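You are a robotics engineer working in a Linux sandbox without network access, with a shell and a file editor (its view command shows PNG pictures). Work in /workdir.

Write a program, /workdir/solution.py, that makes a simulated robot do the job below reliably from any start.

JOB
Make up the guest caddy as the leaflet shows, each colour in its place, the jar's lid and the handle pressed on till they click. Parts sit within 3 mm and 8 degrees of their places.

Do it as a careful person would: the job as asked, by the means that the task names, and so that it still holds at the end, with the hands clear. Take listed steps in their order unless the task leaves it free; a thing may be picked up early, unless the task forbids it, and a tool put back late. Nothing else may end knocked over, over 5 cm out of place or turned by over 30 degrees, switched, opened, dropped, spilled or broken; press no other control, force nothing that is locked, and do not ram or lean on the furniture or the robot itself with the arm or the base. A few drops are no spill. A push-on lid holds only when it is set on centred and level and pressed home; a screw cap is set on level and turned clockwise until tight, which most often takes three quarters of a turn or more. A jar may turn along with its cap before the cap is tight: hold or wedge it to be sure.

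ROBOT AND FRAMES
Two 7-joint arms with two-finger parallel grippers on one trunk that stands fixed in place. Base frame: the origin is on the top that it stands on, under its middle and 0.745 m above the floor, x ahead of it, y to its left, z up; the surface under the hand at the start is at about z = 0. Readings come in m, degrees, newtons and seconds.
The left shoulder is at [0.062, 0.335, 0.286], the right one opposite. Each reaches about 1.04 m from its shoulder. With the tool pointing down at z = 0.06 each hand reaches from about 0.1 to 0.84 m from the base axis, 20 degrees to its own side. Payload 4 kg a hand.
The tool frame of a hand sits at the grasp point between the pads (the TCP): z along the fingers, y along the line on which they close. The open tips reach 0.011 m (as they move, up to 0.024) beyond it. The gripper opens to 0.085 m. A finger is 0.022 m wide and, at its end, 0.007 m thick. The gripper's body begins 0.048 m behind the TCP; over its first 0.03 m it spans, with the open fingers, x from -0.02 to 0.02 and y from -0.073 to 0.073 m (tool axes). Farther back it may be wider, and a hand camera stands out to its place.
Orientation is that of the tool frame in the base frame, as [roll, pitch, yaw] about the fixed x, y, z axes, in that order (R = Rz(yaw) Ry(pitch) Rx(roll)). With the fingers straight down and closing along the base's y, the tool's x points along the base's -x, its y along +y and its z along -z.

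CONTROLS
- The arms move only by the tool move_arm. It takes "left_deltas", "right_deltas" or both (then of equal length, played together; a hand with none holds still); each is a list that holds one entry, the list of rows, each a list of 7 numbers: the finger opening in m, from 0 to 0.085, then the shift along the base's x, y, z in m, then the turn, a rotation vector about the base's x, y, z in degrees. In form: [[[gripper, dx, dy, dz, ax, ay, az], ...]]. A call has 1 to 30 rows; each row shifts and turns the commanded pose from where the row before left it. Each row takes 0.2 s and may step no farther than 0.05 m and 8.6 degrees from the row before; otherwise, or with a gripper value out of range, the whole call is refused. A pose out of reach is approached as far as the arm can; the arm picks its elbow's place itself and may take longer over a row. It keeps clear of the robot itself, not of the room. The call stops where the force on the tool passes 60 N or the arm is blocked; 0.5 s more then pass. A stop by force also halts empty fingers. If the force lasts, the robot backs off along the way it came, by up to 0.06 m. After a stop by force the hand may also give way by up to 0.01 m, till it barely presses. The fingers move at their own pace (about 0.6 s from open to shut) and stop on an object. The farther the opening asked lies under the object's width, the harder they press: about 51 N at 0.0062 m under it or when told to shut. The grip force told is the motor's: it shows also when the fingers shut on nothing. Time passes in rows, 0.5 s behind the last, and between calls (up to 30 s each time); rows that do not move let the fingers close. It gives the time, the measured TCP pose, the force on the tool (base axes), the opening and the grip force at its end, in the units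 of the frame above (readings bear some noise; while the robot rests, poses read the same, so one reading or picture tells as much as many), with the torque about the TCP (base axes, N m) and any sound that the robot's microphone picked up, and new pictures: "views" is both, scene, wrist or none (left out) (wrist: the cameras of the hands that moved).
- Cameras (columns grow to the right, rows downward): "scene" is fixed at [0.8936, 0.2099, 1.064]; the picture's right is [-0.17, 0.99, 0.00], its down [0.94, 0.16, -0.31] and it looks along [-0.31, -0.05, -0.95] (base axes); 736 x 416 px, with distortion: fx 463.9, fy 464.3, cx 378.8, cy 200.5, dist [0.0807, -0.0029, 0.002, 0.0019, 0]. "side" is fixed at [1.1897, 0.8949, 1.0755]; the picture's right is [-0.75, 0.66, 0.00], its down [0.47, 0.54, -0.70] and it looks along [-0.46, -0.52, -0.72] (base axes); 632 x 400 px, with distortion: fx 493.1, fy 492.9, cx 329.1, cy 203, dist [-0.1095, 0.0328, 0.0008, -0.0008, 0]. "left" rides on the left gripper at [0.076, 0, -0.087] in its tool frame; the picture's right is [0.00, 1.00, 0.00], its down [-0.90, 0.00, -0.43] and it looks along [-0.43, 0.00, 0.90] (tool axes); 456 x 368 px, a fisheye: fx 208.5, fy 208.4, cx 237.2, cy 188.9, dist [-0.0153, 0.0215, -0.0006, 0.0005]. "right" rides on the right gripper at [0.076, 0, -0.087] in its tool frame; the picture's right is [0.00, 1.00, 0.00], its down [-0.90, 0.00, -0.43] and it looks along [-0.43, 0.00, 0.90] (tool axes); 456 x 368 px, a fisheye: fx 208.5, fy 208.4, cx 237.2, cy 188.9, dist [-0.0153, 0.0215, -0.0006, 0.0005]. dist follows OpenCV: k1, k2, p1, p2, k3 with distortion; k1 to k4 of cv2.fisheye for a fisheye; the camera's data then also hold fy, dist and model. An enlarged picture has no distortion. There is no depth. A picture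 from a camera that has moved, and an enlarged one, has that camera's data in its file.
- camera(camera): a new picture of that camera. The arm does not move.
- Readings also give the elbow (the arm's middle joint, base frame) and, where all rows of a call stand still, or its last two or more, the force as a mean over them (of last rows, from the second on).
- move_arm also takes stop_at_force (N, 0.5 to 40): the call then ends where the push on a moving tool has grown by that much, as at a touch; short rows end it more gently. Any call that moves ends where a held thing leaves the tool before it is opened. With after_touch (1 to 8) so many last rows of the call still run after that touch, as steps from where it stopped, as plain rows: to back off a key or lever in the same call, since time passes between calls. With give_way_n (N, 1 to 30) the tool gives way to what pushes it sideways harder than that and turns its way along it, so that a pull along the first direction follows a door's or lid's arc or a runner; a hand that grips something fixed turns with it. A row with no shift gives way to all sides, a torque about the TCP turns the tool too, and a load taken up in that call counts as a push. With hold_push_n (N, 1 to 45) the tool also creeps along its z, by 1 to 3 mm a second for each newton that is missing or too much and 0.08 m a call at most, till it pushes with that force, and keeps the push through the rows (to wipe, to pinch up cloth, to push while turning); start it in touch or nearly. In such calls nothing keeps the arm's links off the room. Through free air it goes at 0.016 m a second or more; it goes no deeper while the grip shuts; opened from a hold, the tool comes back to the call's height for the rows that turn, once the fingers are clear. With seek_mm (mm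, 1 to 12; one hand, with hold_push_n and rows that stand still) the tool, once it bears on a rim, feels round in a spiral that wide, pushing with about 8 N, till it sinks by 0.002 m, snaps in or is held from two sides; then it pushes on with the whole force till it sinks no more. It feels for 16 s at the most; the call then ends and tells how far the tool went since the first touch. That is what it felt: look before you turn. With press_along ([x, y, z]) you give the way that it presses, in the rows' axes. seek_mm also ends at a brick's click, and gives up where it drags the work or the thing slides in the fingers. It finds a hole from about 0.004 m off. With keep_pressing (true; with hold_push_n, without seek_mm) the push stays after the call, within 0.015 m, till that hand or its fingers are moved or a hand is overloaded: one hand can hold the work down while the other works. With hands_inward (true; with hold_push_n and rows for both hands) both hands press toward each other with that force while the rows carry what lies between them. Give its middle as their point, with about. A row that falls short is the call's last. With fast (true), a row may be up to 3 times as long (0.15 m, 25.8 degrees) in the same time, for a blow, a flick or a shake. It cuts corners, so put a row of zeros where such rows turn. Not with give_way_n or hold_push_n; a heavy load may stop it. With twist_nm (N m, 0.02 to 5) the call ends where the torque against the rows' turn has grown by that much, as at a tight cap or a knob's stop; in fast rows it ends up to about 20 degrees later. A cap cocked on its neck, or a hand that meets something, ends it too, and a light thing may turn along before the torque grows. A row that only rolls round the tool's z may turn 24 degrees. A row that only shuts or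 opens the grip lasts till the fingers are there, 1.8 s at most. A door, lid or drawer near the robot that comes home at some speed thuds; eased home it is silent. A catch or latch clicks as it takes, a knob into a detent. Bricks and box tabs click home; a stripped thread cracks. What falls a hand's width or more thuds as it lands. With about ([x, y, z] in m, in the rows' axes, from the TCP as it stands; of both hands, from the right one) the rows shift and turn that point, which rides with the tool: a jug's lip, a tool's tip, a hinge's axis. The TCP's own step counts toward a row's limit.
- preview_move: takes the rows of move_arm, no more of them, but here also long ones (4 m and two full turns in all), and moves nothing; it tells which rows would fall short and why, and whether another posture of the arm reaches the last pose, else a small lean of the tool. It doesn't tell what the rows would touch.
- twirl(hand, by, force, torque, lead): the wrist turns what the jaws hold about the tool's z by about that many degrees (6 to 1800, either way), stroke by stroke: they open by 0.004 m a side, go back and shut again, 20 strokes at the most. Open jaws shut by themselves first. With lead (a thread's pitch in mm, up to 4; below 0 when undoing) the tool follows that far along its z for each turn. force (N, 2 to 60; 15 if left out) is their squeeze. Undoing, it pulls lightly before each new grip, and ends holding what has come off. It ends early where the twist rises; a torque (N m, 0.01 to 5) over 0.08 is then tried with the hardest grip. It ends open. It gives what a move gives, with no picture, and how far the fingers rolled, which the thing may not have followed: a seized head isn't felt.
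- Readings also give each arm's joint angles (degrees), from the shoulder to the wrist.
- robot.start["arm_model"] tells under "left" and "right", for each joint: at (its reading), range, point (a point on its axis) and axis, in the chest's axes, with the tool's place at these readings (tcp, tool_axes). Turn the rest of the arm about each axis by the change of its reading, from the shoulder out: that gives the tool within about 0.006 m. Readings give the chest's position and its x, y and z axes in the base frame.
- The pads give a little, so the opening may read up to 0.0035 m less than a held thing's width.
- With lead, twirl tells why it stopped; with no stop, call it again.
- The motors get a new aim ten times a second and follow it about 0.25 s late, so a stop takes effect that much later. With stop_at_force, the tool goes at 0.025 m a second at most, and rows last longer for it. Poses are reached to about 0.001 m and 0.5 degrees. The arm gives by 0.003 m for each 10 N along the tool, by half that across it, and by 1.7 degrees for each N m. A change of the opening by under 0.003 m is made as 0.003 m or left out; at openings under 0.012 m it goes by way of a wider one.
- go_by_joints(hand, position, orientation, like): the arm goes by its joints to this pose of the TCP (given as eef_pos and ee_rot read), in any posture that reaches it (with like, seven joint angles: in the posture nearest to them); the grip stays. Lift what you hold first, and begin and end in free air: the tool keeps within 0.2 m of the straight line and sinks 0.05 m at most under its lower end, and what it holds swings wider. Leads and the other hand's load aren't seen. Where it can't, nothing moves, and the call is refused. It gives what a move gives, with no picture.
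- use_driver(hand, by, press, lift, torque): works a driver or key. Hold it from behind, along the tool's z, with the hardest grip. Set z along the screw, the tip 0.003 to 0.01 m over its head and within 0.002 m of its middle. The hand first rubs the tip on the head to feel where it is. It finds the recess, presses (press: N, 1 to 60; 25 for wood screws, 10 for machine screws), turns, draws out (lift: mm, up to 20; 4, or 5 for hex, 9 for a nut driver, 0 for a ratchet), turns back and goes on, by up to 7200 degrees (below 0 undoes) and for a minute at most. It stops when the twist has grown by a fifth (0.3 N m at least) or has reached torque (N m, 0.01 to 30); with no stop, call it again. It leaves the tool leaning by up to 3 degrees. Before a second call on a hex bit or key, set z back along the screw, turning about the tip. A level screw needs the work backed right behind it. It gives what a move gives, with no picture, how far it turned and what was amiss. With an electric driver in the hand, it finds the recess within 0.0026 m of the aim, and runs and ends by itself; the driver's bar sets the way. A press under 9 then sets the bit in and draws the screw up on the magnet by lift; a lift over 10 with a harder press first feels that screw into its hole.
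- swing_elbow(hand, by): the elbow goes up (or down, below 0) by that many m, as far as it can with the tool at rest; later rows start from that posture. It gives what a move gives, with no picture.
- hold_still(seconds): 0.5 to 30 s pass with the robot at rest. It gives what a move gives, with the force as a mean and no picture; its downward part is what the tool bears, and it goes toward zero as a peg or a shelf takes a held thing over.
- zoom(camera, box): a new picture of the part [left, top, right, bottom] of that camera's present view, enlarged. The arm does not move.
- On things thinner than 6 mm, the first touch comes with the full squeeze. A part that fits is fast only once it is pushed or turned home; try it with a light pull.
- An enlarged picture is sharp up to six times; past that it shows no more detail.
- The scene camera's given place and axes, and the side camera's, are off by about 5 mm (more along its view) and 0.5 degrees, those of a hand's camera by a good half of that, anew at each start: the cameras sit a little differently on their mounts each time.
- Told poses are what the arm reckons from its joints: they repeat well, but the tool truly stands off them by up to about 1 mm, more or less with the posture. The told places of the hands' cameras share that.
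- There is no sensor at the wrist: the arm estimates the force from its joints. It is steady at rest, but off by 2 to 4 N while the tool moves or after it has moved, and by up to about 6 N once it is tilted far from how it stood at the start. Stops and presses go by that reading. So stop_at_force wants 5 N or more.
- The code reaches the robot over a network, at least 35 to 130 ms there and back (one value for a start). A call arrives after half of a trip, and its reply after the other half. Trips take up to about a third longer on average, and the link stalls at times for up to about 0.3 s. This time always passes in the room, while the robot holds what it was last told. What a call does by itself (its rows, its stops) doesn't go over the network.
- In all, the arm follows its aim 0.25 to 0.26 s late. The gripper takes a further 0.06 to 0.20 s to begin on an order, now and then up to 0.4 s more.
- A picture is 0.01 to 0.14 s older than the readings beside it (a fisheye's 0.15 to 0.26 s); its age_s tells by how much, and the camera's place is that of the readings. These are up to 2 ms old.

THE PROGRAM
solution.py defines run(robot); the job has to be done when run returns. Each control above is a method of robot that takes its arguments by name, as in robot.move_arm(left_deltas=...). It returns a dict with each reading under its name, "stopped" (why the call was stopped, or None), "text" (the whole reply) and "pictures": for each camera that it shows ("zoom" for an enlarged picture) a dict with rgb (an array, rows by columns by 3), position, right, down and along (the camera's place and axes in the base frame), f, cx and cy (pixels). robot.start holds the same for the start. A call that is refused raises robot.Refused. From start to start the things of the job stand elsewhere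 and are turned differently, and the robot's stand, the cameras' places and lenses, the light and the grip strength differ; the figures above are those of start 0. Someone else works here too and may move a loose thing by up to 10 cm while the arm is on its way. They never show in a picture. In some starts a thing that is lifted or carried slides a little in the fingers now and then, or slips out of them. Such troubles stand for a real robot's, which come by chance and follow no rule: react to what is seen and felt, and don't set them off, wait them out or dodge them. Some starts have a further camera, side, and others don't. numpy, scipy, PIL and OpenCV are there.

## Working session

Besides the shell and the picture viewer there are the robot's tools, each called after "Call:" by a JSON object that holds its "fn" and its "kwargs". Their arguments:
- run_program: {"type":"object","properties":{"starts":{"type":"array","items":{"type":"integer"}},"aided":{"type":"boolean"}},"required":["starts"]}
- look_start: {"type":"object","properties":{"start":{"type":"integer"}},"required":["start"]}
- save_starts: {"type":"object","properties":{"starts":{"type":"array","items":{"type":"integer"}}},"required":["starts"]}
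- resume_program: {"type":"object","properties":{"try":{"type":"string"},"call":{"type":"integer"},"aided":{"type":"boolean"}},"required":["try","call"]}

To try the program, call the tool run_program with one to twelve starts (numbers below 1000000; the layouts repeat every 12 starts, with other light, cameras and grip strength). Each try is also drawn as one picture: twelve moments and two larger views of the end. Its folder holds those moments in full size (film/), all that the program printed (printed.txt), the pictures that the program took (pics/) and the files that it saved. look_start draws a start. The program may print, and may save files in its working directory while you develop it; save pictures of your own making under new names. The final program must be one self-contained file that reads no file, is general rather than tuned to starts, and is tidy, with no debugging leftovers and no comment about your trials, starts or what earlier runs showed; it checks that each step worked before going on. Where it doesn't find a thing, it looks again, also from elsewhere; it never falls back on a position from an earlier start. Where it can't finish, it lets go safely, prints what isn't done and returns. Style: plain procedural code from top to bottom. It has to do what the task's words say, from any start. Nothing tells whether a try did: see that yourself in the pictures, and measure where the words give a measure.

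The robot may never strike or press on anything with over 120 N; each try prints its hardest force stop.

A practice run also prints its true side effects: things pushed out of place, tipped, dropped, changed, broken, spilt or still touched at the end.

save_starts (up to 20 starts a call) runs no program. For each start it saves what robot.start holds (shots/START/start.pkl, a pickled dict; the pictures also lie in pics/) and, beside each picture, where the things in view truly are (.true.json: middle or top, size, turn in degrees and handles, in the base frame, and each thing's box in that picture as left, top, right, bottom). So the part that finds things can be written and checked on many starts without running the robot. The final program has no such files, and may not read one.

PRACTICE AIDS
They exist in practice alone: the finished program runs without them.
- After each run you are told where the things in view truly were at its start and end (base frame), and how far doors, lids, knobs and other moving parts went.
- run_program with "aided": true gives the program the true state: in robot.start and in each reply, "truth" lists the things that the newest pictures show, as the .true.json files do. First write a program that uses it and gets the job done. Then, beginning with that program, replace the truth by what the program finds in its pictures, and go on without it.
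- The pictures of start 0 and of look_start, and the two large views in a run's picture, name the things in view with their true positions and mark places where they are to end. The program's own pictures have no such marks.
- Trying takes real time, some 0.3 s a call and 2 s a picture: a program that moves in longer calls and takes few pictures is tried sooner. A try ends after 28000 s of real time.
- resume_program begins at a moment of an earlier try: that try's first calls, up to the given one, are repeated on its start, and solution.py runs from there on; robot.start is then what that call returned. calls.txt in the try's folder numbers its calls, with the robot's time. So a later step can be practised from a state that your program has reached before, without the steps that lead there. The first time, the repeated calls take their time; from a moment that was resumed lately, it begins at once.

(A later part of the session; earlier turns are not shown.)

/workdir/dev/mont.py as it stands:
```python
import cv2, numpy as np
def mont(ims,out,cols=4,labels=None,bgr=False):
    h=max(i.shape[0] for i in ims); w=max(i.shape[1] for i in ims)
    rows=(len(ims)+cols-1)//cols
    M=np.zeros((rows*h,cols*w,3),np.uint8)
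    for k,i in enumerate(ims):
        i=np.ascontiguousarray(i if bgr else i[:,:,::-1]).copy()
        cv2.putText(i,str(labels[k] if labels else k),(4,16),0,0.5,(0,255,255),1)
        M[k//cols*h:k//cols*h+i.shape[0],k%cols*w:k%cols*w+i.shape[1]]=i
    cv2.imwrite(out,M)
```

```bash
cd /workdir/dev; cat fits.py; python3 fits.py 025_start16 92 94 98 100 104 106 59 61; sed -n '/STEP long/,/\[230\]/p' ../runs/025_start18/log.txt | cut -c1-200 | head -90
```

```text
import sys,cv2,glob
from mont import mont
d=sorted(glob.glob('/workdir/runs/'+sys.argv[1]))[-1]; ids=[]
for a in sys.argv[2:]:
    ids+=list(range(int(a.split('-')[0]),int(a.split('-')[-1])+1))
ims=[cv2.imread(f'{d}/fits/{i:03d}.jpg') for i in ids]; ids=[i for i,m in zip(ids,ims) if m is not None]
ims=[m if m.shape[1]<=456 else cv2.resize(m,None,fx=456/m.shape[1],fy=456/m.shape[1],interpolation=cv2.INTER_AREA) for m in ims if m is not None]
mont(ims,'/workdir/dev/a.png',min(4,len(ims)),ids,bgr=True)
[74] STEP long divider t 103.6 real 247
[74] plan long divider place right 0.006 0.019 15.3154
[82]    fit 27 grip long divider 1.0 [ 0.76  2.18 -0.53 -0.08  0.07  0.29]
[82]    fit 28 grip long divider 1.0 [ 0.01 -0.06 -0.   -0.    0.   -0.  ]
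[86] grip 6.1 29.5
[90]    fit 29 measure_in_hand long divider 0.9 [ 0.73  0.76  0.52 -0.12 -0.74 -0.01]
[91]    fit 30 measure_host tray 0.98 [ 0.9   2.05  0.46 -0.02 -0.    0.07]
[97]   ! move_arm ['stopped in row 14 (right hand): touch']
[97] put long divider short 7.9991
[98]   ! move_arm ['stopped in row 5 (right hand): touch']
[98] put long divider short 0.0 off [ 0.51  0.28  8.    0.32 -0.34  0.24] [0.1, -0.7, -0.1]
[102]    fit 31 let_go long divider 0.89 [ 0.1   0.04 -0.04 -0.2   0.03 -0.07]
[106] press [ 0.  -1.  -0.7] [ 0.12  0.6  -4.54 -0.21  0.07  0.1 ] 0
[107] press [ 0.2 -1.  -0.7] [-1.18 -0.7  -6.44 -0.21  0.07  0.1 ] 0
[108] press [-0.5 -1.2  0.9] [ 0.02 -0.5  -7.64 -0.14  0.    0.1 ] 0
[109] press [ 0.3 -0.5  3.7] [-0.38 -0.7  -7.84 -0.   -0.14  0.1 ] 0
[110] press [-0.4 -2.1  7.3] [-0.58 -0.5  -8.04 -0.   -0.14  0.1 ] 0
[111] press [-0.4 -1.9  9.6] [-0.58 -0.6  -8.04  0.07 -0.21  0.1 ] 0
[112] press [-2.2 -3.4 15.4] [-0.58 -0.5  -8.14  0.14 -0.14  0.1 ] 0
[113] press [-2.8 -2.9 18.3] [-0.58 -0.5  -8.14  0.14 -0.14  0.1 ] 0
[114] press [-3.8 -3.9 21.9] [-0.58 -0.4  -8.24  0.21 -0.07  0.1 ] 0
[115] press [-2.9 -2.8 24.2] [-0.58 -0.4  -8.24  0.28 -0.14  0.1 ] 0
[116] press [-2.3 -1.9 26.9] [-0.68 -0.4  -8.24  0.35 -0.21  0.1 ] 0
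[117] press [-3.1 -2.7 30.4] [-0.58 -0.4  -8.24  0.35 -0.21  0.1 ] 0
[120]    fit 32 press_home long divider 0.95 [-0.05  0.85 -2.11  0.26  0.06 -0.02]
[120] plan long divider place right 0.006 0.019 15.8286
[127]    fit 33 grip long divider 0.96 [-0.09  0.61 -0.9   0.41 -0.06  0.02]
[130] grip 6.1 29.4
[134]    fit 34 measure_in_hand long divider 0.95 [ 0.44  0.56  0.82 -0.12 -0.08 -0.06]
[135]    fit 35 measure_host tray 0.96 [ 0.05 -0.59  0.07 -0.03 -0.    0.02]
[141]   ! move_arm ['stopped in row 11 (right hand): touch']
[141] put long divider short 16.1905
[142]   ! move_arm ['stopped in row 5 (right hand): touch']
[142] put long divider short 0.0 off [ 0.    0.41 16.39 -0.09  0.06 -0.03] [-1.1, -0.6, -0.2]
[146]    fit 36 let_go long divider 0.89 [ 0.06 -0.23 -0.06 -0.2   0.02 -0.16]
[146] plan long divider place right 0.006 0.019 15.8304
[153]    fit 37 grip long divider 0.91 [ 0.08 -0.56 -0.28 -0.32 -0.03 -0.01]
[159] grip 6.1 29.3
[163]    fit 38 measure_in_hand long divider 0.96 [ 0.99  0.59  0.18  0.02 -1.6   0.02]
[164]    fit 39 measure_host tray 0.97 [-0.03 -0.15 -0.13 -0.04 -0.    0.  ]
[170]   ! move_arm ['stopped in row 11 (right hand): touch']
[170] put long divider short 15.7167
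[171]   ! move_arm ['stopped in row 5 (right hand): touch']
[171] put long divider short 0.0 off [ 0.95  0.41 15.72 -0.18  0.5   0.09] [-0.5, -0.1, -1.2]
[175]    fit 40 let_go long divider 0.92 [ 0.25 -0.02  0.23  0.08 -0.03 -0.02]
[181] press [-0.7  1.2  2.9] [ 0.79  0.34 -2.25 -0.    0.14 -0.  ] 0
[182] press [0.1 0.7 9.8] [ 0.09  0.64 -2.05  0.14  0.   -0.  ] 0
[183] press [-0.1  0.8 11. ] [-0.21  0.24 -1.95  0.14  0.   -0.  ] 0
[184] press [-0.5  0.4 10.4] [-0.41 -0.06 -1.95  0.21 -0.07 -0.  ] 0
[185] press [ 0.6  0.6 19.2] [ 0.09  0.04 -2.05  0.28 -0.28 -0.  ] 0
[186] press [-1.8  1.1  2.6] [ -2.91  -3.06 -14.45  -0.     0.14  -0.  ] 0
[187] press [-2.   0.4  3.8] [ -1.31  -0.46 -15.75  -0.     0.14  -0.  ] 0
[188] press [-2.4 -0.4  6.9] [ -0.91  -0.36 -15.75   0.07   0.07  -0.  ] 0
[189] press [-3.2  0.  11.6] [ -0.31  -0.16 -15.75   0.14   0.    -0.  ] 0
[190] press [-2.2  0.3 13.4] [ -0.21   0.44 -15.85   0.14   0.    -0.  ] 0
[191] press [-2.7  0.9 17.8] [ -0.01   0.24 -15.95   0.35  -0.07  -0.  ] 0
[192] press [-2.7  0.3 21. ] [ -0.11   0.24 -15.95   0.5   -0.21  -0.  ] 0
[193] press [-1.8  1.3 23.3] [ -0.21   0.24 -15.95   0.57  -0.28  -0.  ] 0
[194] press [-1.6  0.8 26.4] [ -0.41   0.44 -16.05   0.57  -0.42  -0.  ] 0
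[195] press [-2.   1.2 29.2] [ -0.41   0.34 -16.05   0.64  -0.49  -0.  ] 0
[196] press [-2.6  1.7 32.3] [ -0.41   0.34 -16.05   0.78  -0.49   0.1 ] 0
[199]    fit 41 press_home long divider 0.87 [-0.34 -0.63 -2.16 -0.32  0.14 -0.  ]
[199] plan long divider place right 0.006 0.019 15.8268
[206]    fit 42 grip long divider 0.92 [ 0.21  2.98 -0.68 -0.21  0.05 -0.02]
[214] grip 6.1 29.8
[218]    fit 43 measure_in_hand long divider 0.83 [ 1.2   1.    1.01  0.18 -0.82 -0.08]
[218]    fit 44 measure_in_hand long divider 0.93 [-0.51  0.83 12.4  -0.15  2.02 -0.02]
[219]    fit 45 measure_host tray 0.97 [ 0.    0.24 -0.06 -0.03  0.    0.01]
[222]   ! move_arm ['stopped in row 6 (right hand): touch']
[222] put long divider short 25.9154 off [-0.85 -0.2  25.92 -0.02 -0.05 -0.09] [-0.3, -0.7, -2.1]
[225]    fit 46 measure_in_hand long divider 0.97 [-0.34 -0.43  0.3   0.01  0.24 -0.01]
[226]    fit 47 measure_host tray 0.97 [ 0.   -0.08  0.09 -0.02  0.01  0.  ]
[232]   ! move_arm ['stopped in row 12 (right hand): touch']
[232] put long divider short 13.7371
[233]   ! move_arm ['stopped in row 5 (right hand): touch']
[233] put long divider short 0.0 off [-0.31  0.75 13.74 -0.4   0.06 -0.07] [-0.2, -1.9, 0.6]
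[237]    fit 48 let_go long divider 0.9 [ 0.36 -0.09 -0.09 -0.11 -0.04  0.02]
[242]   ! move_arm ['stopped in row 5 (right hand): touch']
[242] press [-0.7 -1.   2.3] [ 0.38  0.02  0.51  0.14 -0.14 -0.1 ] 0
[243] press [ 0.2 -0.6  4.6] [ 0.08 -0.48  0.71  0.28 -0.28 -0.1 ] 0
[244] press [-0.2 -1.8  9.3] [-0.12 -0.38  0.71  0.14 -0.28 -0.1 ] 0
[245] press [ 0.  -2.  13.9] [-0.82 -0.78  0.51  0.28 -0.42 -0.11] 0
[246] press [-0.9 -2.2 18.5] [-0.52 -0.48  0.61  0.42 -0.43 -0.1 ] 0
[247] press [-2.4 -0.9  0.8] [ -2.42  -1.48 -10.89   0.14  -0.14  -0.1 ] 0
[248] press [-2.5 -1.3  1.3] [ -0.72  -1.18 -13.29   0.21  -0.21  -0.1 ] 0
[249] press [-3.2 -1.7  4.1] [ -0.52  -0.98 -13.79   0.21  -0.21  -0.1 ] 0
[250] press [-3.1 -2.2  6.2] [ -0.82  -0.78 -13.79   0.28  -0.28  -0.1 ] 0
[251] press [-4.3 -3.7 11.2] [ -0.92  -0.48 -13.69   0.21  -0.35  -0.11] 0
[252] press [-4.2 -4.2 14. ] [ -0.52  -0.88 -13.79   0.35  -0.35  -0.1 ] 0
[253] press [-4.2 -4.  17.2] [ -0.52  -0.88 -13.79   0.42  -0.43  -0.1 ] 0
```

View /workdir/dev/a.png

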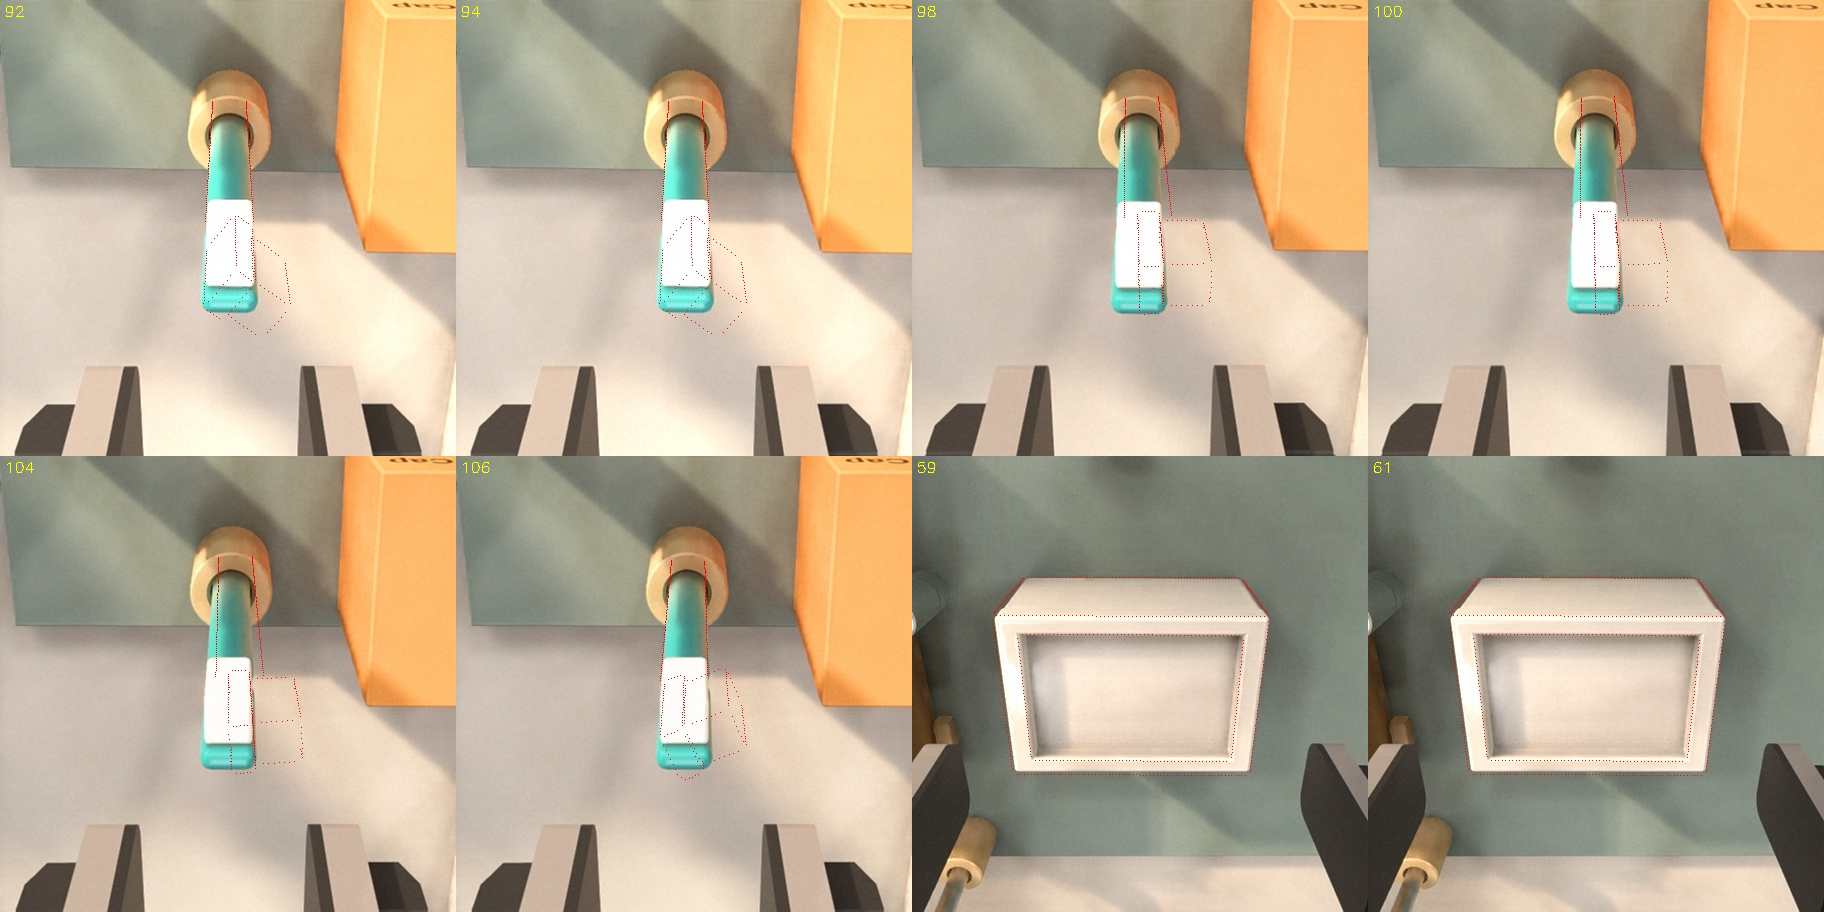

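```bash
cd /workdir/runs; for d in 019_* 021_* 025_*; do echo "$d: $(grep -h 'put .*divider' $d/log.txt | grep -v STEP | sed -E 's/.*put (long|left|right)[a-z ]*divider +(short)? *([-0-9.]+)( off)?.*/\1 \3\4/' | head -12 | tr '\n' ';')"; done; sed -n '/STEP long/,/STEP left short/p' 025_start19/log.txt | cut -c1-160
```

```text
019_start12: long -0.0489 off;left -0.1866 off;right 2.7195 off;right 9.2333 off;right 25.2402 off;right 18.5597 off;right 18.7996 off;
019_start13: long 0.0994 off;left -0.2449 off;right -0.4778 off;
019_start14: long 11.1311 off;long 12.1299 off;long 1.2156 off;left 0.4884 off;right -0.1505 off;
019_start15: long -0.291 off;
019_start16: long 0.2354 off;left 0.1607 off;right -0.4449 off;
019_start17: long 2.8254 off;long 14.3432 off;long 14.6055 off;long 14.0155 off;long 13.6511 off;
019_start18: long -0.6264 off;left 0.2861 off;right 1.0724 off;
019_start19: long -0.1484 off;left -0.0954 off;right 0.3359 off;
019_start20: long 0.3455 off;left -0.0693 off;
019_start21: long -0.6234 off;left 0.4959 off;right -0.2817 off;
019_start22: long -0.35 off;left 0.6732 off;right 0.2014 off;
019_start23: long -0.5615 off;left 4.7733 off;left 1.1227 off;right 0.1285 off;
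021_start12: long -0.5931 off;left -0.2973 off;right 1.1197;right 0.0 off;
025_start15: long -0.0873 off;left 0.3914 off;right -0.175 off;
025_start16: long 0.3818 off;left 0.2319 off;right 0.8303 off;right 1.5185;right 0.0 off;
025_start17: long 0.4056 off;left 0.045 off;right 4.3626;right 0.0 off;
025_start18: long 7.9991;long 0.0 off;long 16.1905;long 0.0 off;long 15.7167;long 0.0 off;long 25.9154 off;long 13.7371;long 0.0 off;long 13.8216;long 0.0 off;long 14.3735;
025_start19: long 12.776;long 0.0 off;long 1.0495;long 0.0 off;left -0.0226 off;right 0.1648 off;
025_start20: long 0.0263 off;left -0.2326 off;right 0.4253 off;
[76] STEP long divider t 99.3 real 242
[76] plan long divider place left 0.006 0.019 14.8622
[85]    fit 27 grip long divider 0.99 [-1.24 -0.74 -0.4   0.25 -0.13  0.  ]
[93] grip 6.0 37.3
[97]    fit 28 measure_in_hand long divider 0.88 [ 0.59 -0.38  0.42  0.55  0.08 -0.08]
[98]    fit 29 measure_host tray 0.87 [-0.32 -0.28  0.31  0.01 -0.02 -0.03]
[104]   ! move_arm ['stopped in row 12 (left hand): touch']
[104] put long divider short 12.776
[105]   ! move_arm ['stopped in row 6 (left hand): touch']
[105] put long divider short 0.0 off [ 0.58 -0.17 12.68  0.52 -0.13 -0.19] [0.5, -1.3, 1.4]
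[109]    fit 30 let_go long divider 0.84 [-0.54  0.22 -0.05  0.07 -0.03  0.14]
[113] press [ 0.3 -0.8  0.8] [ 0.22  0.08 -4.06 -0.1   0.2   0.1 ] 0
[114] press [ 0.4 -0.4  0.3] [-0.58  0.18 -6.16 -0.1   0.2   0.1 ] 0
[115] press [0.  0.2 0.2] [-0.88  0.08 -8.26 -0.1   0.2   0.1 ] 0
[116] press [ 0.2  0.1 -0.4] [ -0.98   0.18 -10.66  -0.1    0.2    0.1 ] 0
[117] press [0.6 0.5 0.9] [ -0.68   0.18 -12.36  -0.1    0.2    0.1 ] 0
[118] press [0.2 0.7 3.7] [ -0.18   0.18 -12.46  -0.1    0.1    0.1 ] 0
[119] press [-0.1  0.3  8.9] [ -0.18   0.08 -12.56  -0.1   -0.2    0.1 ] 0
[120] press [-1.2  0.8 12.8] [ -0.18   0.08 -12.66  -0.1   -0.3    0.1 ] 0
[121] press [-0.3  0.4 15.6] [ -0.28   0.08 -12.66  -0.1   -0.5    0.1 ] 0
[122] press [-1.5  0.9 19.3] [ -0.28   0.08 -12.76  -0.1   -0.5    0.1 ] 0
[123] press [-1.2  0.8 22.1] [ -0.28   0.08 -12.76  -0.1   -0.7    0.1 ] 0
[124] press [-2.3  1.2 25.8] [ -0.28   0.08 -12.76  -0.1   -0.8    0.1 ] 0
[125] press [-2.   0.9 28.2] [ -0.48   0.08 -12.86  -0.2   -1.     0.1 ] 0
[126] press [-1.4  0.4 17.9] [ -0.38  -0.02 -12.76  -0.21  -1.1    0.  ] 0
[127] press [-2.3  0.2 37. ] [ -0.28  -0.12 -12.96  -0.11  -1.3    0.  ] 0
[130]    fit 31 press_home long divider 0.85 [ 0.04 -1.04 -0.67  0.   -0.16  0.06]
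[130] plan long divider place left 0.006 0.019 15.7103
[137]    fit 32 grip long divider 0.88 [ 0.2  -1.14 -0.11  0.17 -0.26  0.01]
[145] grip 6.0 36.9
[149]    fit 33 measure_in_hand long divider 0.74 [ 1.46 -0.48  1.15 -0.11 -0.61 -0.19]
[149]    fit 34 measure_in_hand long divider 0.88 [-0.69 -0.33 11.59  0.02  0.39 -0.21]
[150]    fit 35 measure_host tray 0.9 [ 0.27  0.47  0.1   0.02 -0.02  0.01]
[156] put long divider short 1.0495
[157] put long divider short 0.0 off [ 0.32 -0.52  1.05  0.15  0.21  0.12] [-3.5, 2.9, 16.0]
[161]    fit 36 let_go long divider 0.96 [ 0.01 -0.15  0.05 -0.19 -0.3  -0.16]
[161] PLACE long divider True [ 0.15 -0.55  1.1 ] in tray [ 0.15 -0.55  6.6 ]
[161] STEP left short divider t 272.4 real 438
```

```bash
cd /workdir/dev; python3 fits.py 025_start18 29 31 32 34 36 40 41 44
```

```text
(no output)
```

View /workdir/dev/a.png

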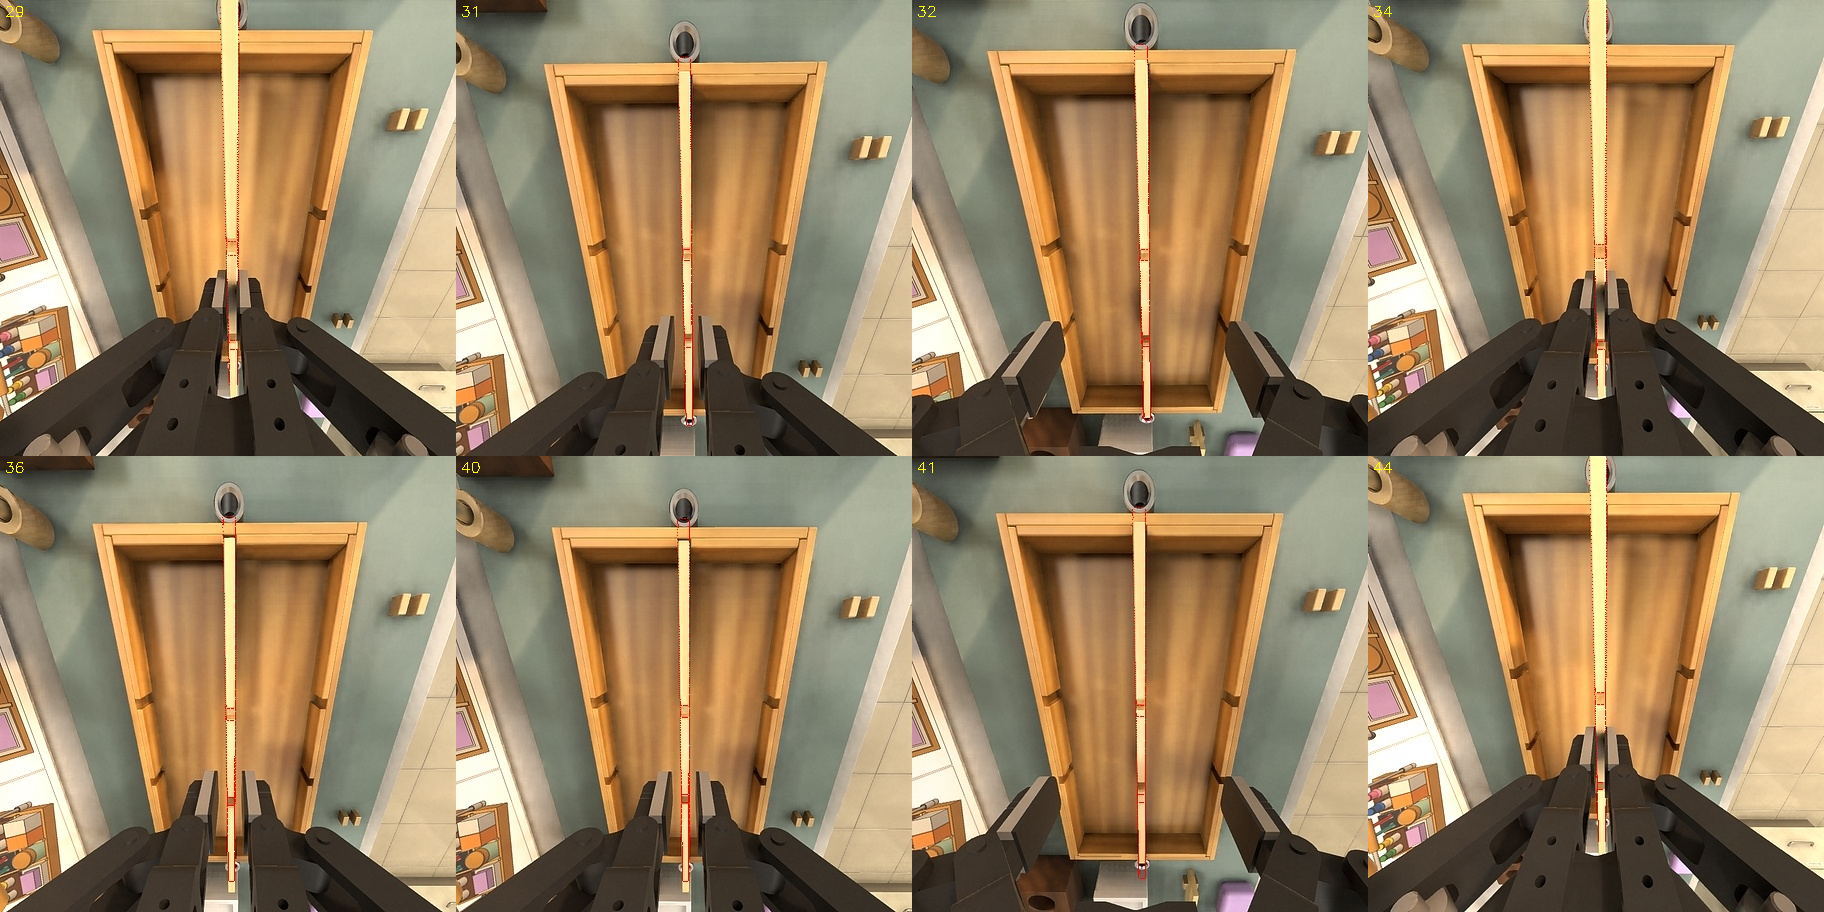

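```bash
cd /workdir/dev; python3 fits.py 025_start20 73 75 77 81 83 85 87 88; N=80 python3 sm.py 025_start20 | tail -n +21 | cut -c1-150; sed -n "/STEP jar's lid/,/STEP orange/p" ../runs/025_start19/log.txt | cut -c1-160
```

```text
  <yellow bottle> [400] fit 86 measure_in_hand bottle 0.8 [0.71 0.11 2.32 0.13 -0.82 0. ]
  <yellow bottle> [400] fit 87 measure_in_hand bottle 0.89 [-0.08 0.13 3.59 0.12 -0.5 -0. ]
  <yellow bottle> [406] plan yellow bottle place left 0.027 0.04 15.7864
  <yellow bottle> [424] fit 93 measure_host bottle block 0.58 [-0.31 -0.9 -0.61 0. 0.06 -0. ]
  <yellow bottle> [430] put yellow bottle short 43.4496 off [0.85 -0.66 43.45 0.19 -0.26 -0.29] [0.4, 0.3, 2.7]
  <yellow bottle> [434] fit 96 measure_host bottle block 0.54 [-0.34 2.58 -0.55 0.01 0.06 -0.08]
  <yellow bottle> [440] put yellow bottle short 43.1556 off [0.13 -0.67 43.16 0.13 0.04 0.12] [-0.1, -0.1, 2.4]
  <yellow bottle> [444] fit 99 measure_host bottle block 0.54 [-0.34 2.46 -0.59 0.01 0.05 -0.06]
  <yellow bottle> [450] put yellow bottle short 42.7173 off [-0.23 0.05 42.72 0.03 0.31 0.02] [-0.4, 0.2, 3.2]
  <yellow bottle> [460] plan yellow bottle place left 0.027 0.04 15.7875
  <yellow bottle> [478] fit 106 measure_in_hand bottle 0.85 [-0.43 -0.54 2.29 -0.23 0.53 0. ]
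  <yellow bottle> [479] fit 107 measure_host bottle block 0.75 [-0.27 5.44 -0.28 -0.08 0.05 0.14]
  <pink bottle> [531] doubted soap 0.9151 [3.25 -11. -1.86 0.5 -0.05 3.42]
  <pink bottle> [532] plan pink bottle rest right 0.027 0.04 15.204
  <pink bottle> [551] fit 117 measure_in_hand bottle 0.67 [0.15 2.79 0.78 1.05 -0.35 -0. ]
  <pink bottle> [551] fit 118 measure_in_hand bottle 0.69 [-0.29 2.76 1.5 1.02 -0.18 -0.01]
  <pink bottle> [552] fit 120 measure_in_hand bottle 0.61 [-0.6 0.49 -3.92 0.15 -7.71 0.09]
  <pink bottle> [552] fit 121 measure_in_hand bottle 0.65 [-2.02 1.12 4.22 -0.34 -18.82 0.03]
  <pink bottle> [552] fit 122 measure_in_hand bottle 0.64 [-2.02 0.9 -14.13 0.23 0.24 0.22]
  <pink bottle> [552] fit 123 measure_in_hand bottle 0.4 [-1.8 0.67 4.04 0.04 0.92 -0.05]
  <pink bottle> [552] fit 124 measure_in_hand bottle 0.71 [-3.98 1.01 -16.89 0.15 11.84 0.2 ]
  <pink bottle> [552] fit 125 measure_in_hand bottle 0.41 [-1.25 1.07 2.96 0.06 4.2 -0.21]
  <pink bottle> [552] fit 126 measure_in_hand bottle 0.68 [-3.23 1.31 -14.1 0.01 1.64 0.29]
  <pink bottle> [552] fit 127 measure_in_hand bottle 0.36 [0.72 0.95 0.41 0.01 -4.73 -0.17]
  <pink bottle> [572] doubted soap 0.847 [-4.36 10.99 0.33 -0.45 -0.07 -2.97]
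  <pink bottle> [573] plan pink bottle place left 0.027 0.04 15.7819
  <teal toothbrus> [616] ! move_arm ['heard: thud', 'stopped in row 9 (left hand): the held thing left the tool']
  <teal toothbrus> [617] LOST teal toothbrush [-78.71 175.82 100.41 -0.07 -0.07 0.26]
  <teal toothbrus> [635] dump round 1 teal toothbrush
  <teal toothbrus> [635] find_again teal toothbrush 0.8585 [-92.53 196.33 6. 76.32 57.73 54.45]
  <teal toothbrus> [635] plan teal toothbrush rest left 0.01 0.023 15.1183
  <teal toothbrus> [665] plan teal toothbrush offer right 0.01 0.023 9.8679
  <teal toothbrus> [677] fit 141 grip brush 0.92 [-5.69 -3.42 -0.21 -0. -0.18 3.45]
  <teal toothbrus> [688] fit 142 measure_in_hand brush 0.49 [-0.11 0.81 -0.07 -0.12 0.31 -1.07]
  <teal toothbrus> [688] fit 143 measure_in_hand brush 0.56 [0. 1.12 1.56 -0.21 2.23 -1.29]
  <teal toothbrus> [689] fit 144 measure_in_hand brush 0.74 [-0.1 0.22 1.01 -0.07 2.24 -0.45]
  <teal toothbrus> [689] fit 145 measure_in_hand brush 0.72 [1.53 -0.07 -9.9 0.11 9.09 -0.56]
  <teal toothbrus> [689] fit 146 measure_in_hand brush 0.8 [0.84 0.3 12.06 -0.16 -9.32 -0.45]
  <teal toothbrus> [689] fit 147 measure_in_hand brush 0.62 [-1.26 0.22 -0.05 -0.09 -3.02 0.06]
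  <teal toothbrus> [689] fit 148 measure_in_hand brush 0.58 [0.47 0.54 10.49 -0.1 -2.68 0.01]
  <teal toothbrus> [689] fit 149 measure_in_hand brush 0.74 [0.58 1.91 -2.75 -1.52 3. 0.59]
  <teal toothbrus> [689] fit 150 measure_in_hand brush 0.76 [-1.89 1.48 -3.38 0.05 -4.44 0.42]
  <teal toothbrus> [689] fit 151 measure_in_hand brush 0.74 [-2.27 1.07 -6.73 0.37 -7.04 -0.04]
  <teal toothbrus> [689] fit 152 measure_in_hand brush 0.57 [-0.11 0.95 6.57 0.28 -2.28 0.08]
  <teal toothbrus> [697] fit 153 measure_in_hand brush 0.65 [0.08 1.31 0.51 -0.2 -0.14 -1.13]
  <teal toothbrus> [697] fit 154 measure_in_hand brush 0.69 [0.09 1.18 3.74 -0.19 0.84 -1.06]
  <teal toothbrus> [698] fit 155 measure_in_hand brush 0.69 [-0.13 0.36 1.94 -0.01 0.44 -0.25]
  <teal toothbrus> [698] fit 156 measure_in_hand brush 0.68 [1.65 0.25 -4.81 0.1 5.64 -0.44]
  <teal toothbrus> [698] fit 157 measure_in_hand brush 0.63 [1.07 0.51 11.15 -0.01 -7.49 -0.02]
  <teal toothbrus> [698] fit 158 measure_in_hand brush 0.62 [1.71 0.33 1.94 0.05 3.28 -0.09]
  <teal toothbrus> [698] fit 159 measure_in_hand brush 0.87 [-1.25 0.36 6.47 0.38 4.75 0.32]
  <teal toothbrus> [698] fit 160 measure_in_hand brush 0.71 [-1.02 -0.14 -1.47 0.56 -2.18 -0.22]
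  <teal toothbrus> [698] fit 161 measure_in_hand brush 0.63 [1.31 1.55 -3.47 0.08 -4.73 0.36]
  <teal toothbrus> [698] fit 162 measure_in_hand brush 0.71 [-3.35 0.93 -11.14 0.12 -12.01 -0.07]
  <teal toothbrus> [698] fit 163 measure_in_hand brush 0.51 [-0.53 1.66 -0.2 0.11 0.32 0.16]
  <teal toothbrus> [698] plan over None
  <teal toothbrus> [699] plan over None
  <teal toothbrus> [700] fit 166 measure_in_hand brush 0.64 [-0.04 -0.08 0.04 0.14 0.1 -0.05]
  <teal toothbrus> [700] plan over None
  <teal toothbrus> [701] plan over None
  <teal toothbrus> [712] fit 170 let_go brush 0.52 [1.18 -1.41 -0.05 -0.3 -0.25 0.37]
[749] STEP jar's lid t 1201.2 real 1553
[749] plan jar's lid place left 0.055 0.068 15.7949
[757]    fit 148 grip lid 0.95 [-0.15 -1.44  0.08 -0.19 -0.11  0.  ]
[764] grip 54.8 23.3
[768]    fit 149 measure_in_hand lid 0.91 [-0.12 -0.08  0.26  0.16 -0.19  0.  ]
[769]    fit 150 measure_host jar 0.87 [-0.39 -0.07  0.37  0.03 -0.04 -0.  ]
[775] put jar's lid short 0.6592 off [ 0.29 -0.13  0.66 -0.27 -0.17 -0.19] [2.2, 1.4, 4.6]
[779]    fit 151 let_go lid 0.91 [ 0.23  0.35  0.23  0.06  0.04 -0.  ]
[787]   ! move_arm ['heard: snap', 'stopped in row 5 (left hand): touch']
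[787] press [-0.1 -0.9  2.1] [ 1.06  0.45  1.34  0.1  -0.2  -0.1 ] 1
[788] press [1.5 0.2 4.5] [ 0.36 -0.15  1.24  0.1  -0.4  -0.1 ] 1
[789] press [ 1.9 -0.1  8.7] [ 0.06 -0.15  1.14 -0.   -0.6  -0.1 ] 1
[792]    fit 152 press_home lid 0.91 [-0.38 -0.74  0.19  0.24 -0.13 -0.  ]
[792] PLACE jar's lid True [ 0.21 -0.63  1.08] in tray [34.68 -2.32 59.25]
[792] STEP orange carton t 1256.8 real 1620
```

View /workdir/dev/a.png

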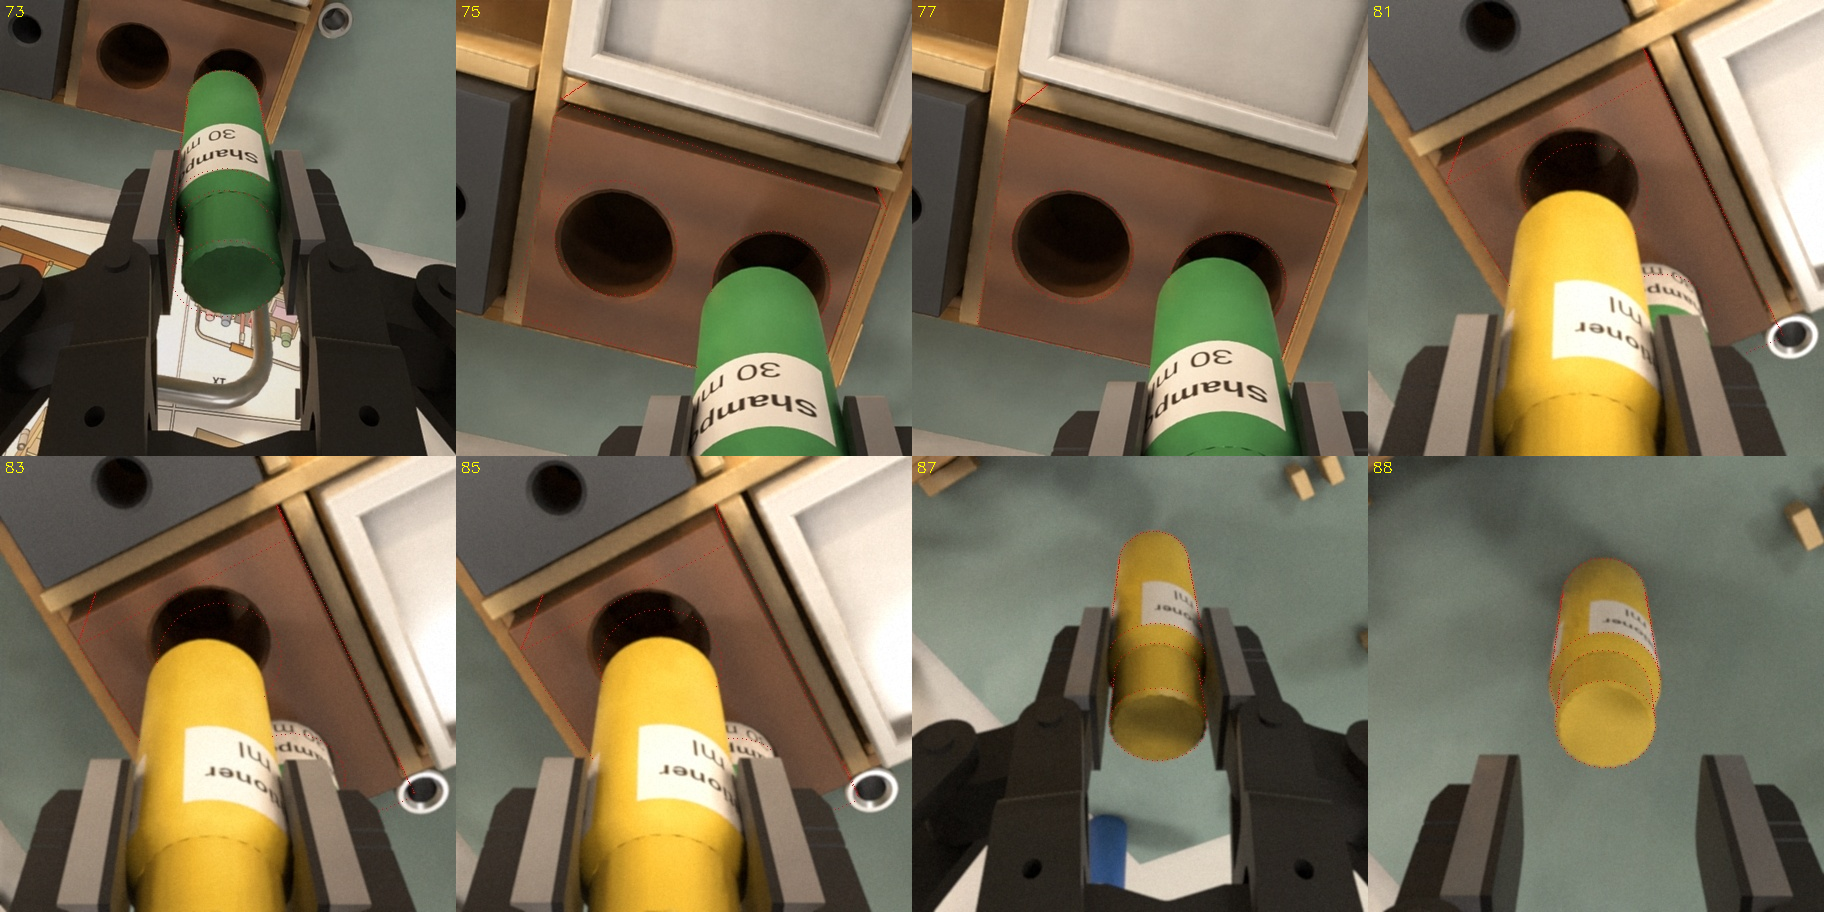

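```bash
cd /workdir/dev; cat rf.py dbg.py mont.py | head -80; grep -n "STEP green" -A32 ../runs/025_start20/log.txt | cut -c1-170
```

```text
from sol import *
import sol,pickle,glob,sys,dbg
np.set_printoptions(precision=2,suppress=True,linewidth=200)
def loadfit(run,i):
    name,pose,v,doubt,axes,cover,T=pickle.load(open(f'/workdir/runs/{run}/fits/{i:03d}.pkl','rb'))
    v=SimpleNamespace(**v); v.lens['rgb']=cv2.imdecode(v.lens['rgb'],1); v.soft=cv2.GaussianBlur(16*np.sqrt(np.asarray(v.lens['rgb'],np.float32)+8),(0,0),.8)
    return SimpleNamespace(name=name,pose=pose,view=v,doubt=doubt,axes=axes,cover=cover,T=T)
def scaled(shape,k):
    return [(p[0],*[x*k if not isinstance(x,int) else x for x in p[1:]]) for p in shape]
def rel(F,T):
    A=F.axes if F.axes is not None else frame(*F.pose[:3,3])
    return step_between(inverse(A)@F.pose,inverse(A)@T)/(MM,MM,MM,1,1,1)
import sys; sys.path.insert(0,'/workdir/dev')
import numpy as np, cv2, pickle
from mont import mont
np.set_printoptions(precision=4,suppress=True,linewidth=170)
def draw(S,view,items,k=2,cover=(),col=(255,0,0)):
    im=cv2.resize(np.asarray(view.lens['rgb']),None,fx=k,fy=k,interpolation=cv2.INTER_CUBIC)
    for shape,T in items:
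        P,D=S.outline(shape,S.carry(S.inverse(T),view.pose[:3,3]),0.0012);P=S.carry(T,P)
        P=P[S.in_sight(view,P,[(shape,T),*cover])]
        for u,v in S.project(view.lens,view.pose,P):
            x,y=int(round((u+.5)*k-.5)),int(round((v+.5)*k-.5))
            im[max(y,0):y+1+(k>1),max(x,0):x+1+(k>1)]=col
    return im
import cv2, numpy as np
def mont(ims,out,cols=4,labels=None,bgr=False):
    h=max(i.shape[0] for i in ims); w=max(i.shape[1] for i in ims)
    rows=(len(ims)+cols-1)//cols
    M=np.zeros((rows*h,cols*w,3),np.uint8)
    for k,i in enumerate(ims):
        i=np.ascontiguousarray(i if bgr else i[:,:,::-1]).copy()
        cv2.putText(i,str(labels[k] if labels else k),(4,16),0,0.5,(0,255,255),1)
        M[k//cols*h:k//cols*h+i.shape[0],k%cols*w:k%cols*w+i.shape[1]]=i
    cv2.imwrite(out,M)
152:[301] STEP green bottle t 466.0 real 640
153-[301] plan green bottle place right 0.027 0.04 14.3872
154-[311]    fit 71 grip bottle 0.81 [-2.6  -1.52 -0.46  0.58  0.49 -0.  ]
155-[311]    fit 72 grip bottle 0.87 [-2.81 -1.52 -0.8   0.65  0.58 -0.  ]
156-[318] grip 27.2 20.4
157-[323]    fit 73 measure_in_hand bottle 0.72 [ 0.03  3.07  0.27  1.15  0.14 -0.01]
158-[323]    fit 74 measure_in_hand bottle 0.71 [-0.1   3.04  0.39  1.11  0.22 -0.01]
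159-[324]    fit 75 measure_host bottle block 0.55 [-0.48 -3.56  0.43  0.02  0.01  0.61]
160-[330]   ! move_arm ['stopped in row 8 (right hand): touch']
161-[330] put green bottle short 42.5304 off [ 0.32 -0.14 42.53 -0.12 -0.12  0.23] [-1.4, -1.0, 0.3]
162-[333]    fit 76 measure_in_hand bottle 0.93 [-0.62  0.71  0.51  1.16  0.09  0.  ]
163-[334]    fit 77 measure_host bottle block 0.88 [-2.03 -3.75 -0.63  0.05 -0.    2.98]
164-[340] put green bottle short -1.0824 off [ 0.57 -0.   -1.08 -0.01 -0.07 -0.16] [-1.7, -1.4, 0.7]
165-[344]    fit 78 let_go bottle 0.84 [ 0.05 -0.03 -0.13  0.2   0.26 -0.  ]
166-[344] PLACE green bottle True [ 0.7  -0.06 -1.21] in tray [ -33.53 -102.73    4.02]
167-[344] STEP yellow bottle t 535.8 real 719
168-[344] plan yellow bottle place left 0.027 0.04 15.2421
169-[356]    fit 79 grip bottle 0.94 [-0.2  -3.41 -0.34 -0.59 -0.03  0.  ]
170-[364] grip 26.5 16.4
171-[369]    fit 80 measure_in_hand bottle 0.91 [-0.37 -0.44  0.83 -0.4   0.32  0.  ]
172-[370]    fit 81 measure_host bottle block 0.6 [ 3.27 -0.26  0.12  0.01  0.02 -1.79]
173-[376]   ! move_arm ['stopped in row 7 (left hand): touch']
174-[376] put yellow bottle short 43.5212 off [ 0.37  0.04 43.52 -0.34  0.03  0.03] [-1.1, 0.2, 3.3]
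175-[379]    fit 82 measure_in_hand bottle 0.92 [-0.23  0.6   0.12 -0.04  0.12 -0.  ]
176-[380]    fit 83 measure_host bottle block 0.63 [ 3.59 -0.9   0.27  0.01  0.04 -1.83]
177-[386]   ! move_arm ['stopped in row 8 (left hand): touch']
178-[386] put yellow bottle short 43.3186 off [ 0.36 -0.47 43.32  0.28 -0.15  0.15] [-0.1, 0.0, 3.2]
179-[389]    fit 84 measure_in_hand bottle 0.9 [-0.18 -0.52  0.27  0.14  0.05  0.  ]
180-[390]    fit 85 measure_host bottle block 0.64 [-0.75 -1.01 -0.35 -0.   -0.05 -0.86]
181-[396]   ! move_arm ['stopped in row 5 (left hand): touch']
182-[396] put yellow bottle short 46.7116 off [ 0.43  0.21 46.71 -0.01  0.1   0.01] [-1.0, 0.3, 3.1]
183-[400]    fit 86 measure_in_hand bottle 0.8 [ 0.71  0.11  2.32  0.13 -0.82  0.  ]
184-[400]    fit 87 measure_in_hand bottle 0.89 [-0.08  0.13  3.59  0.12 -0.5  -0.  ]
```

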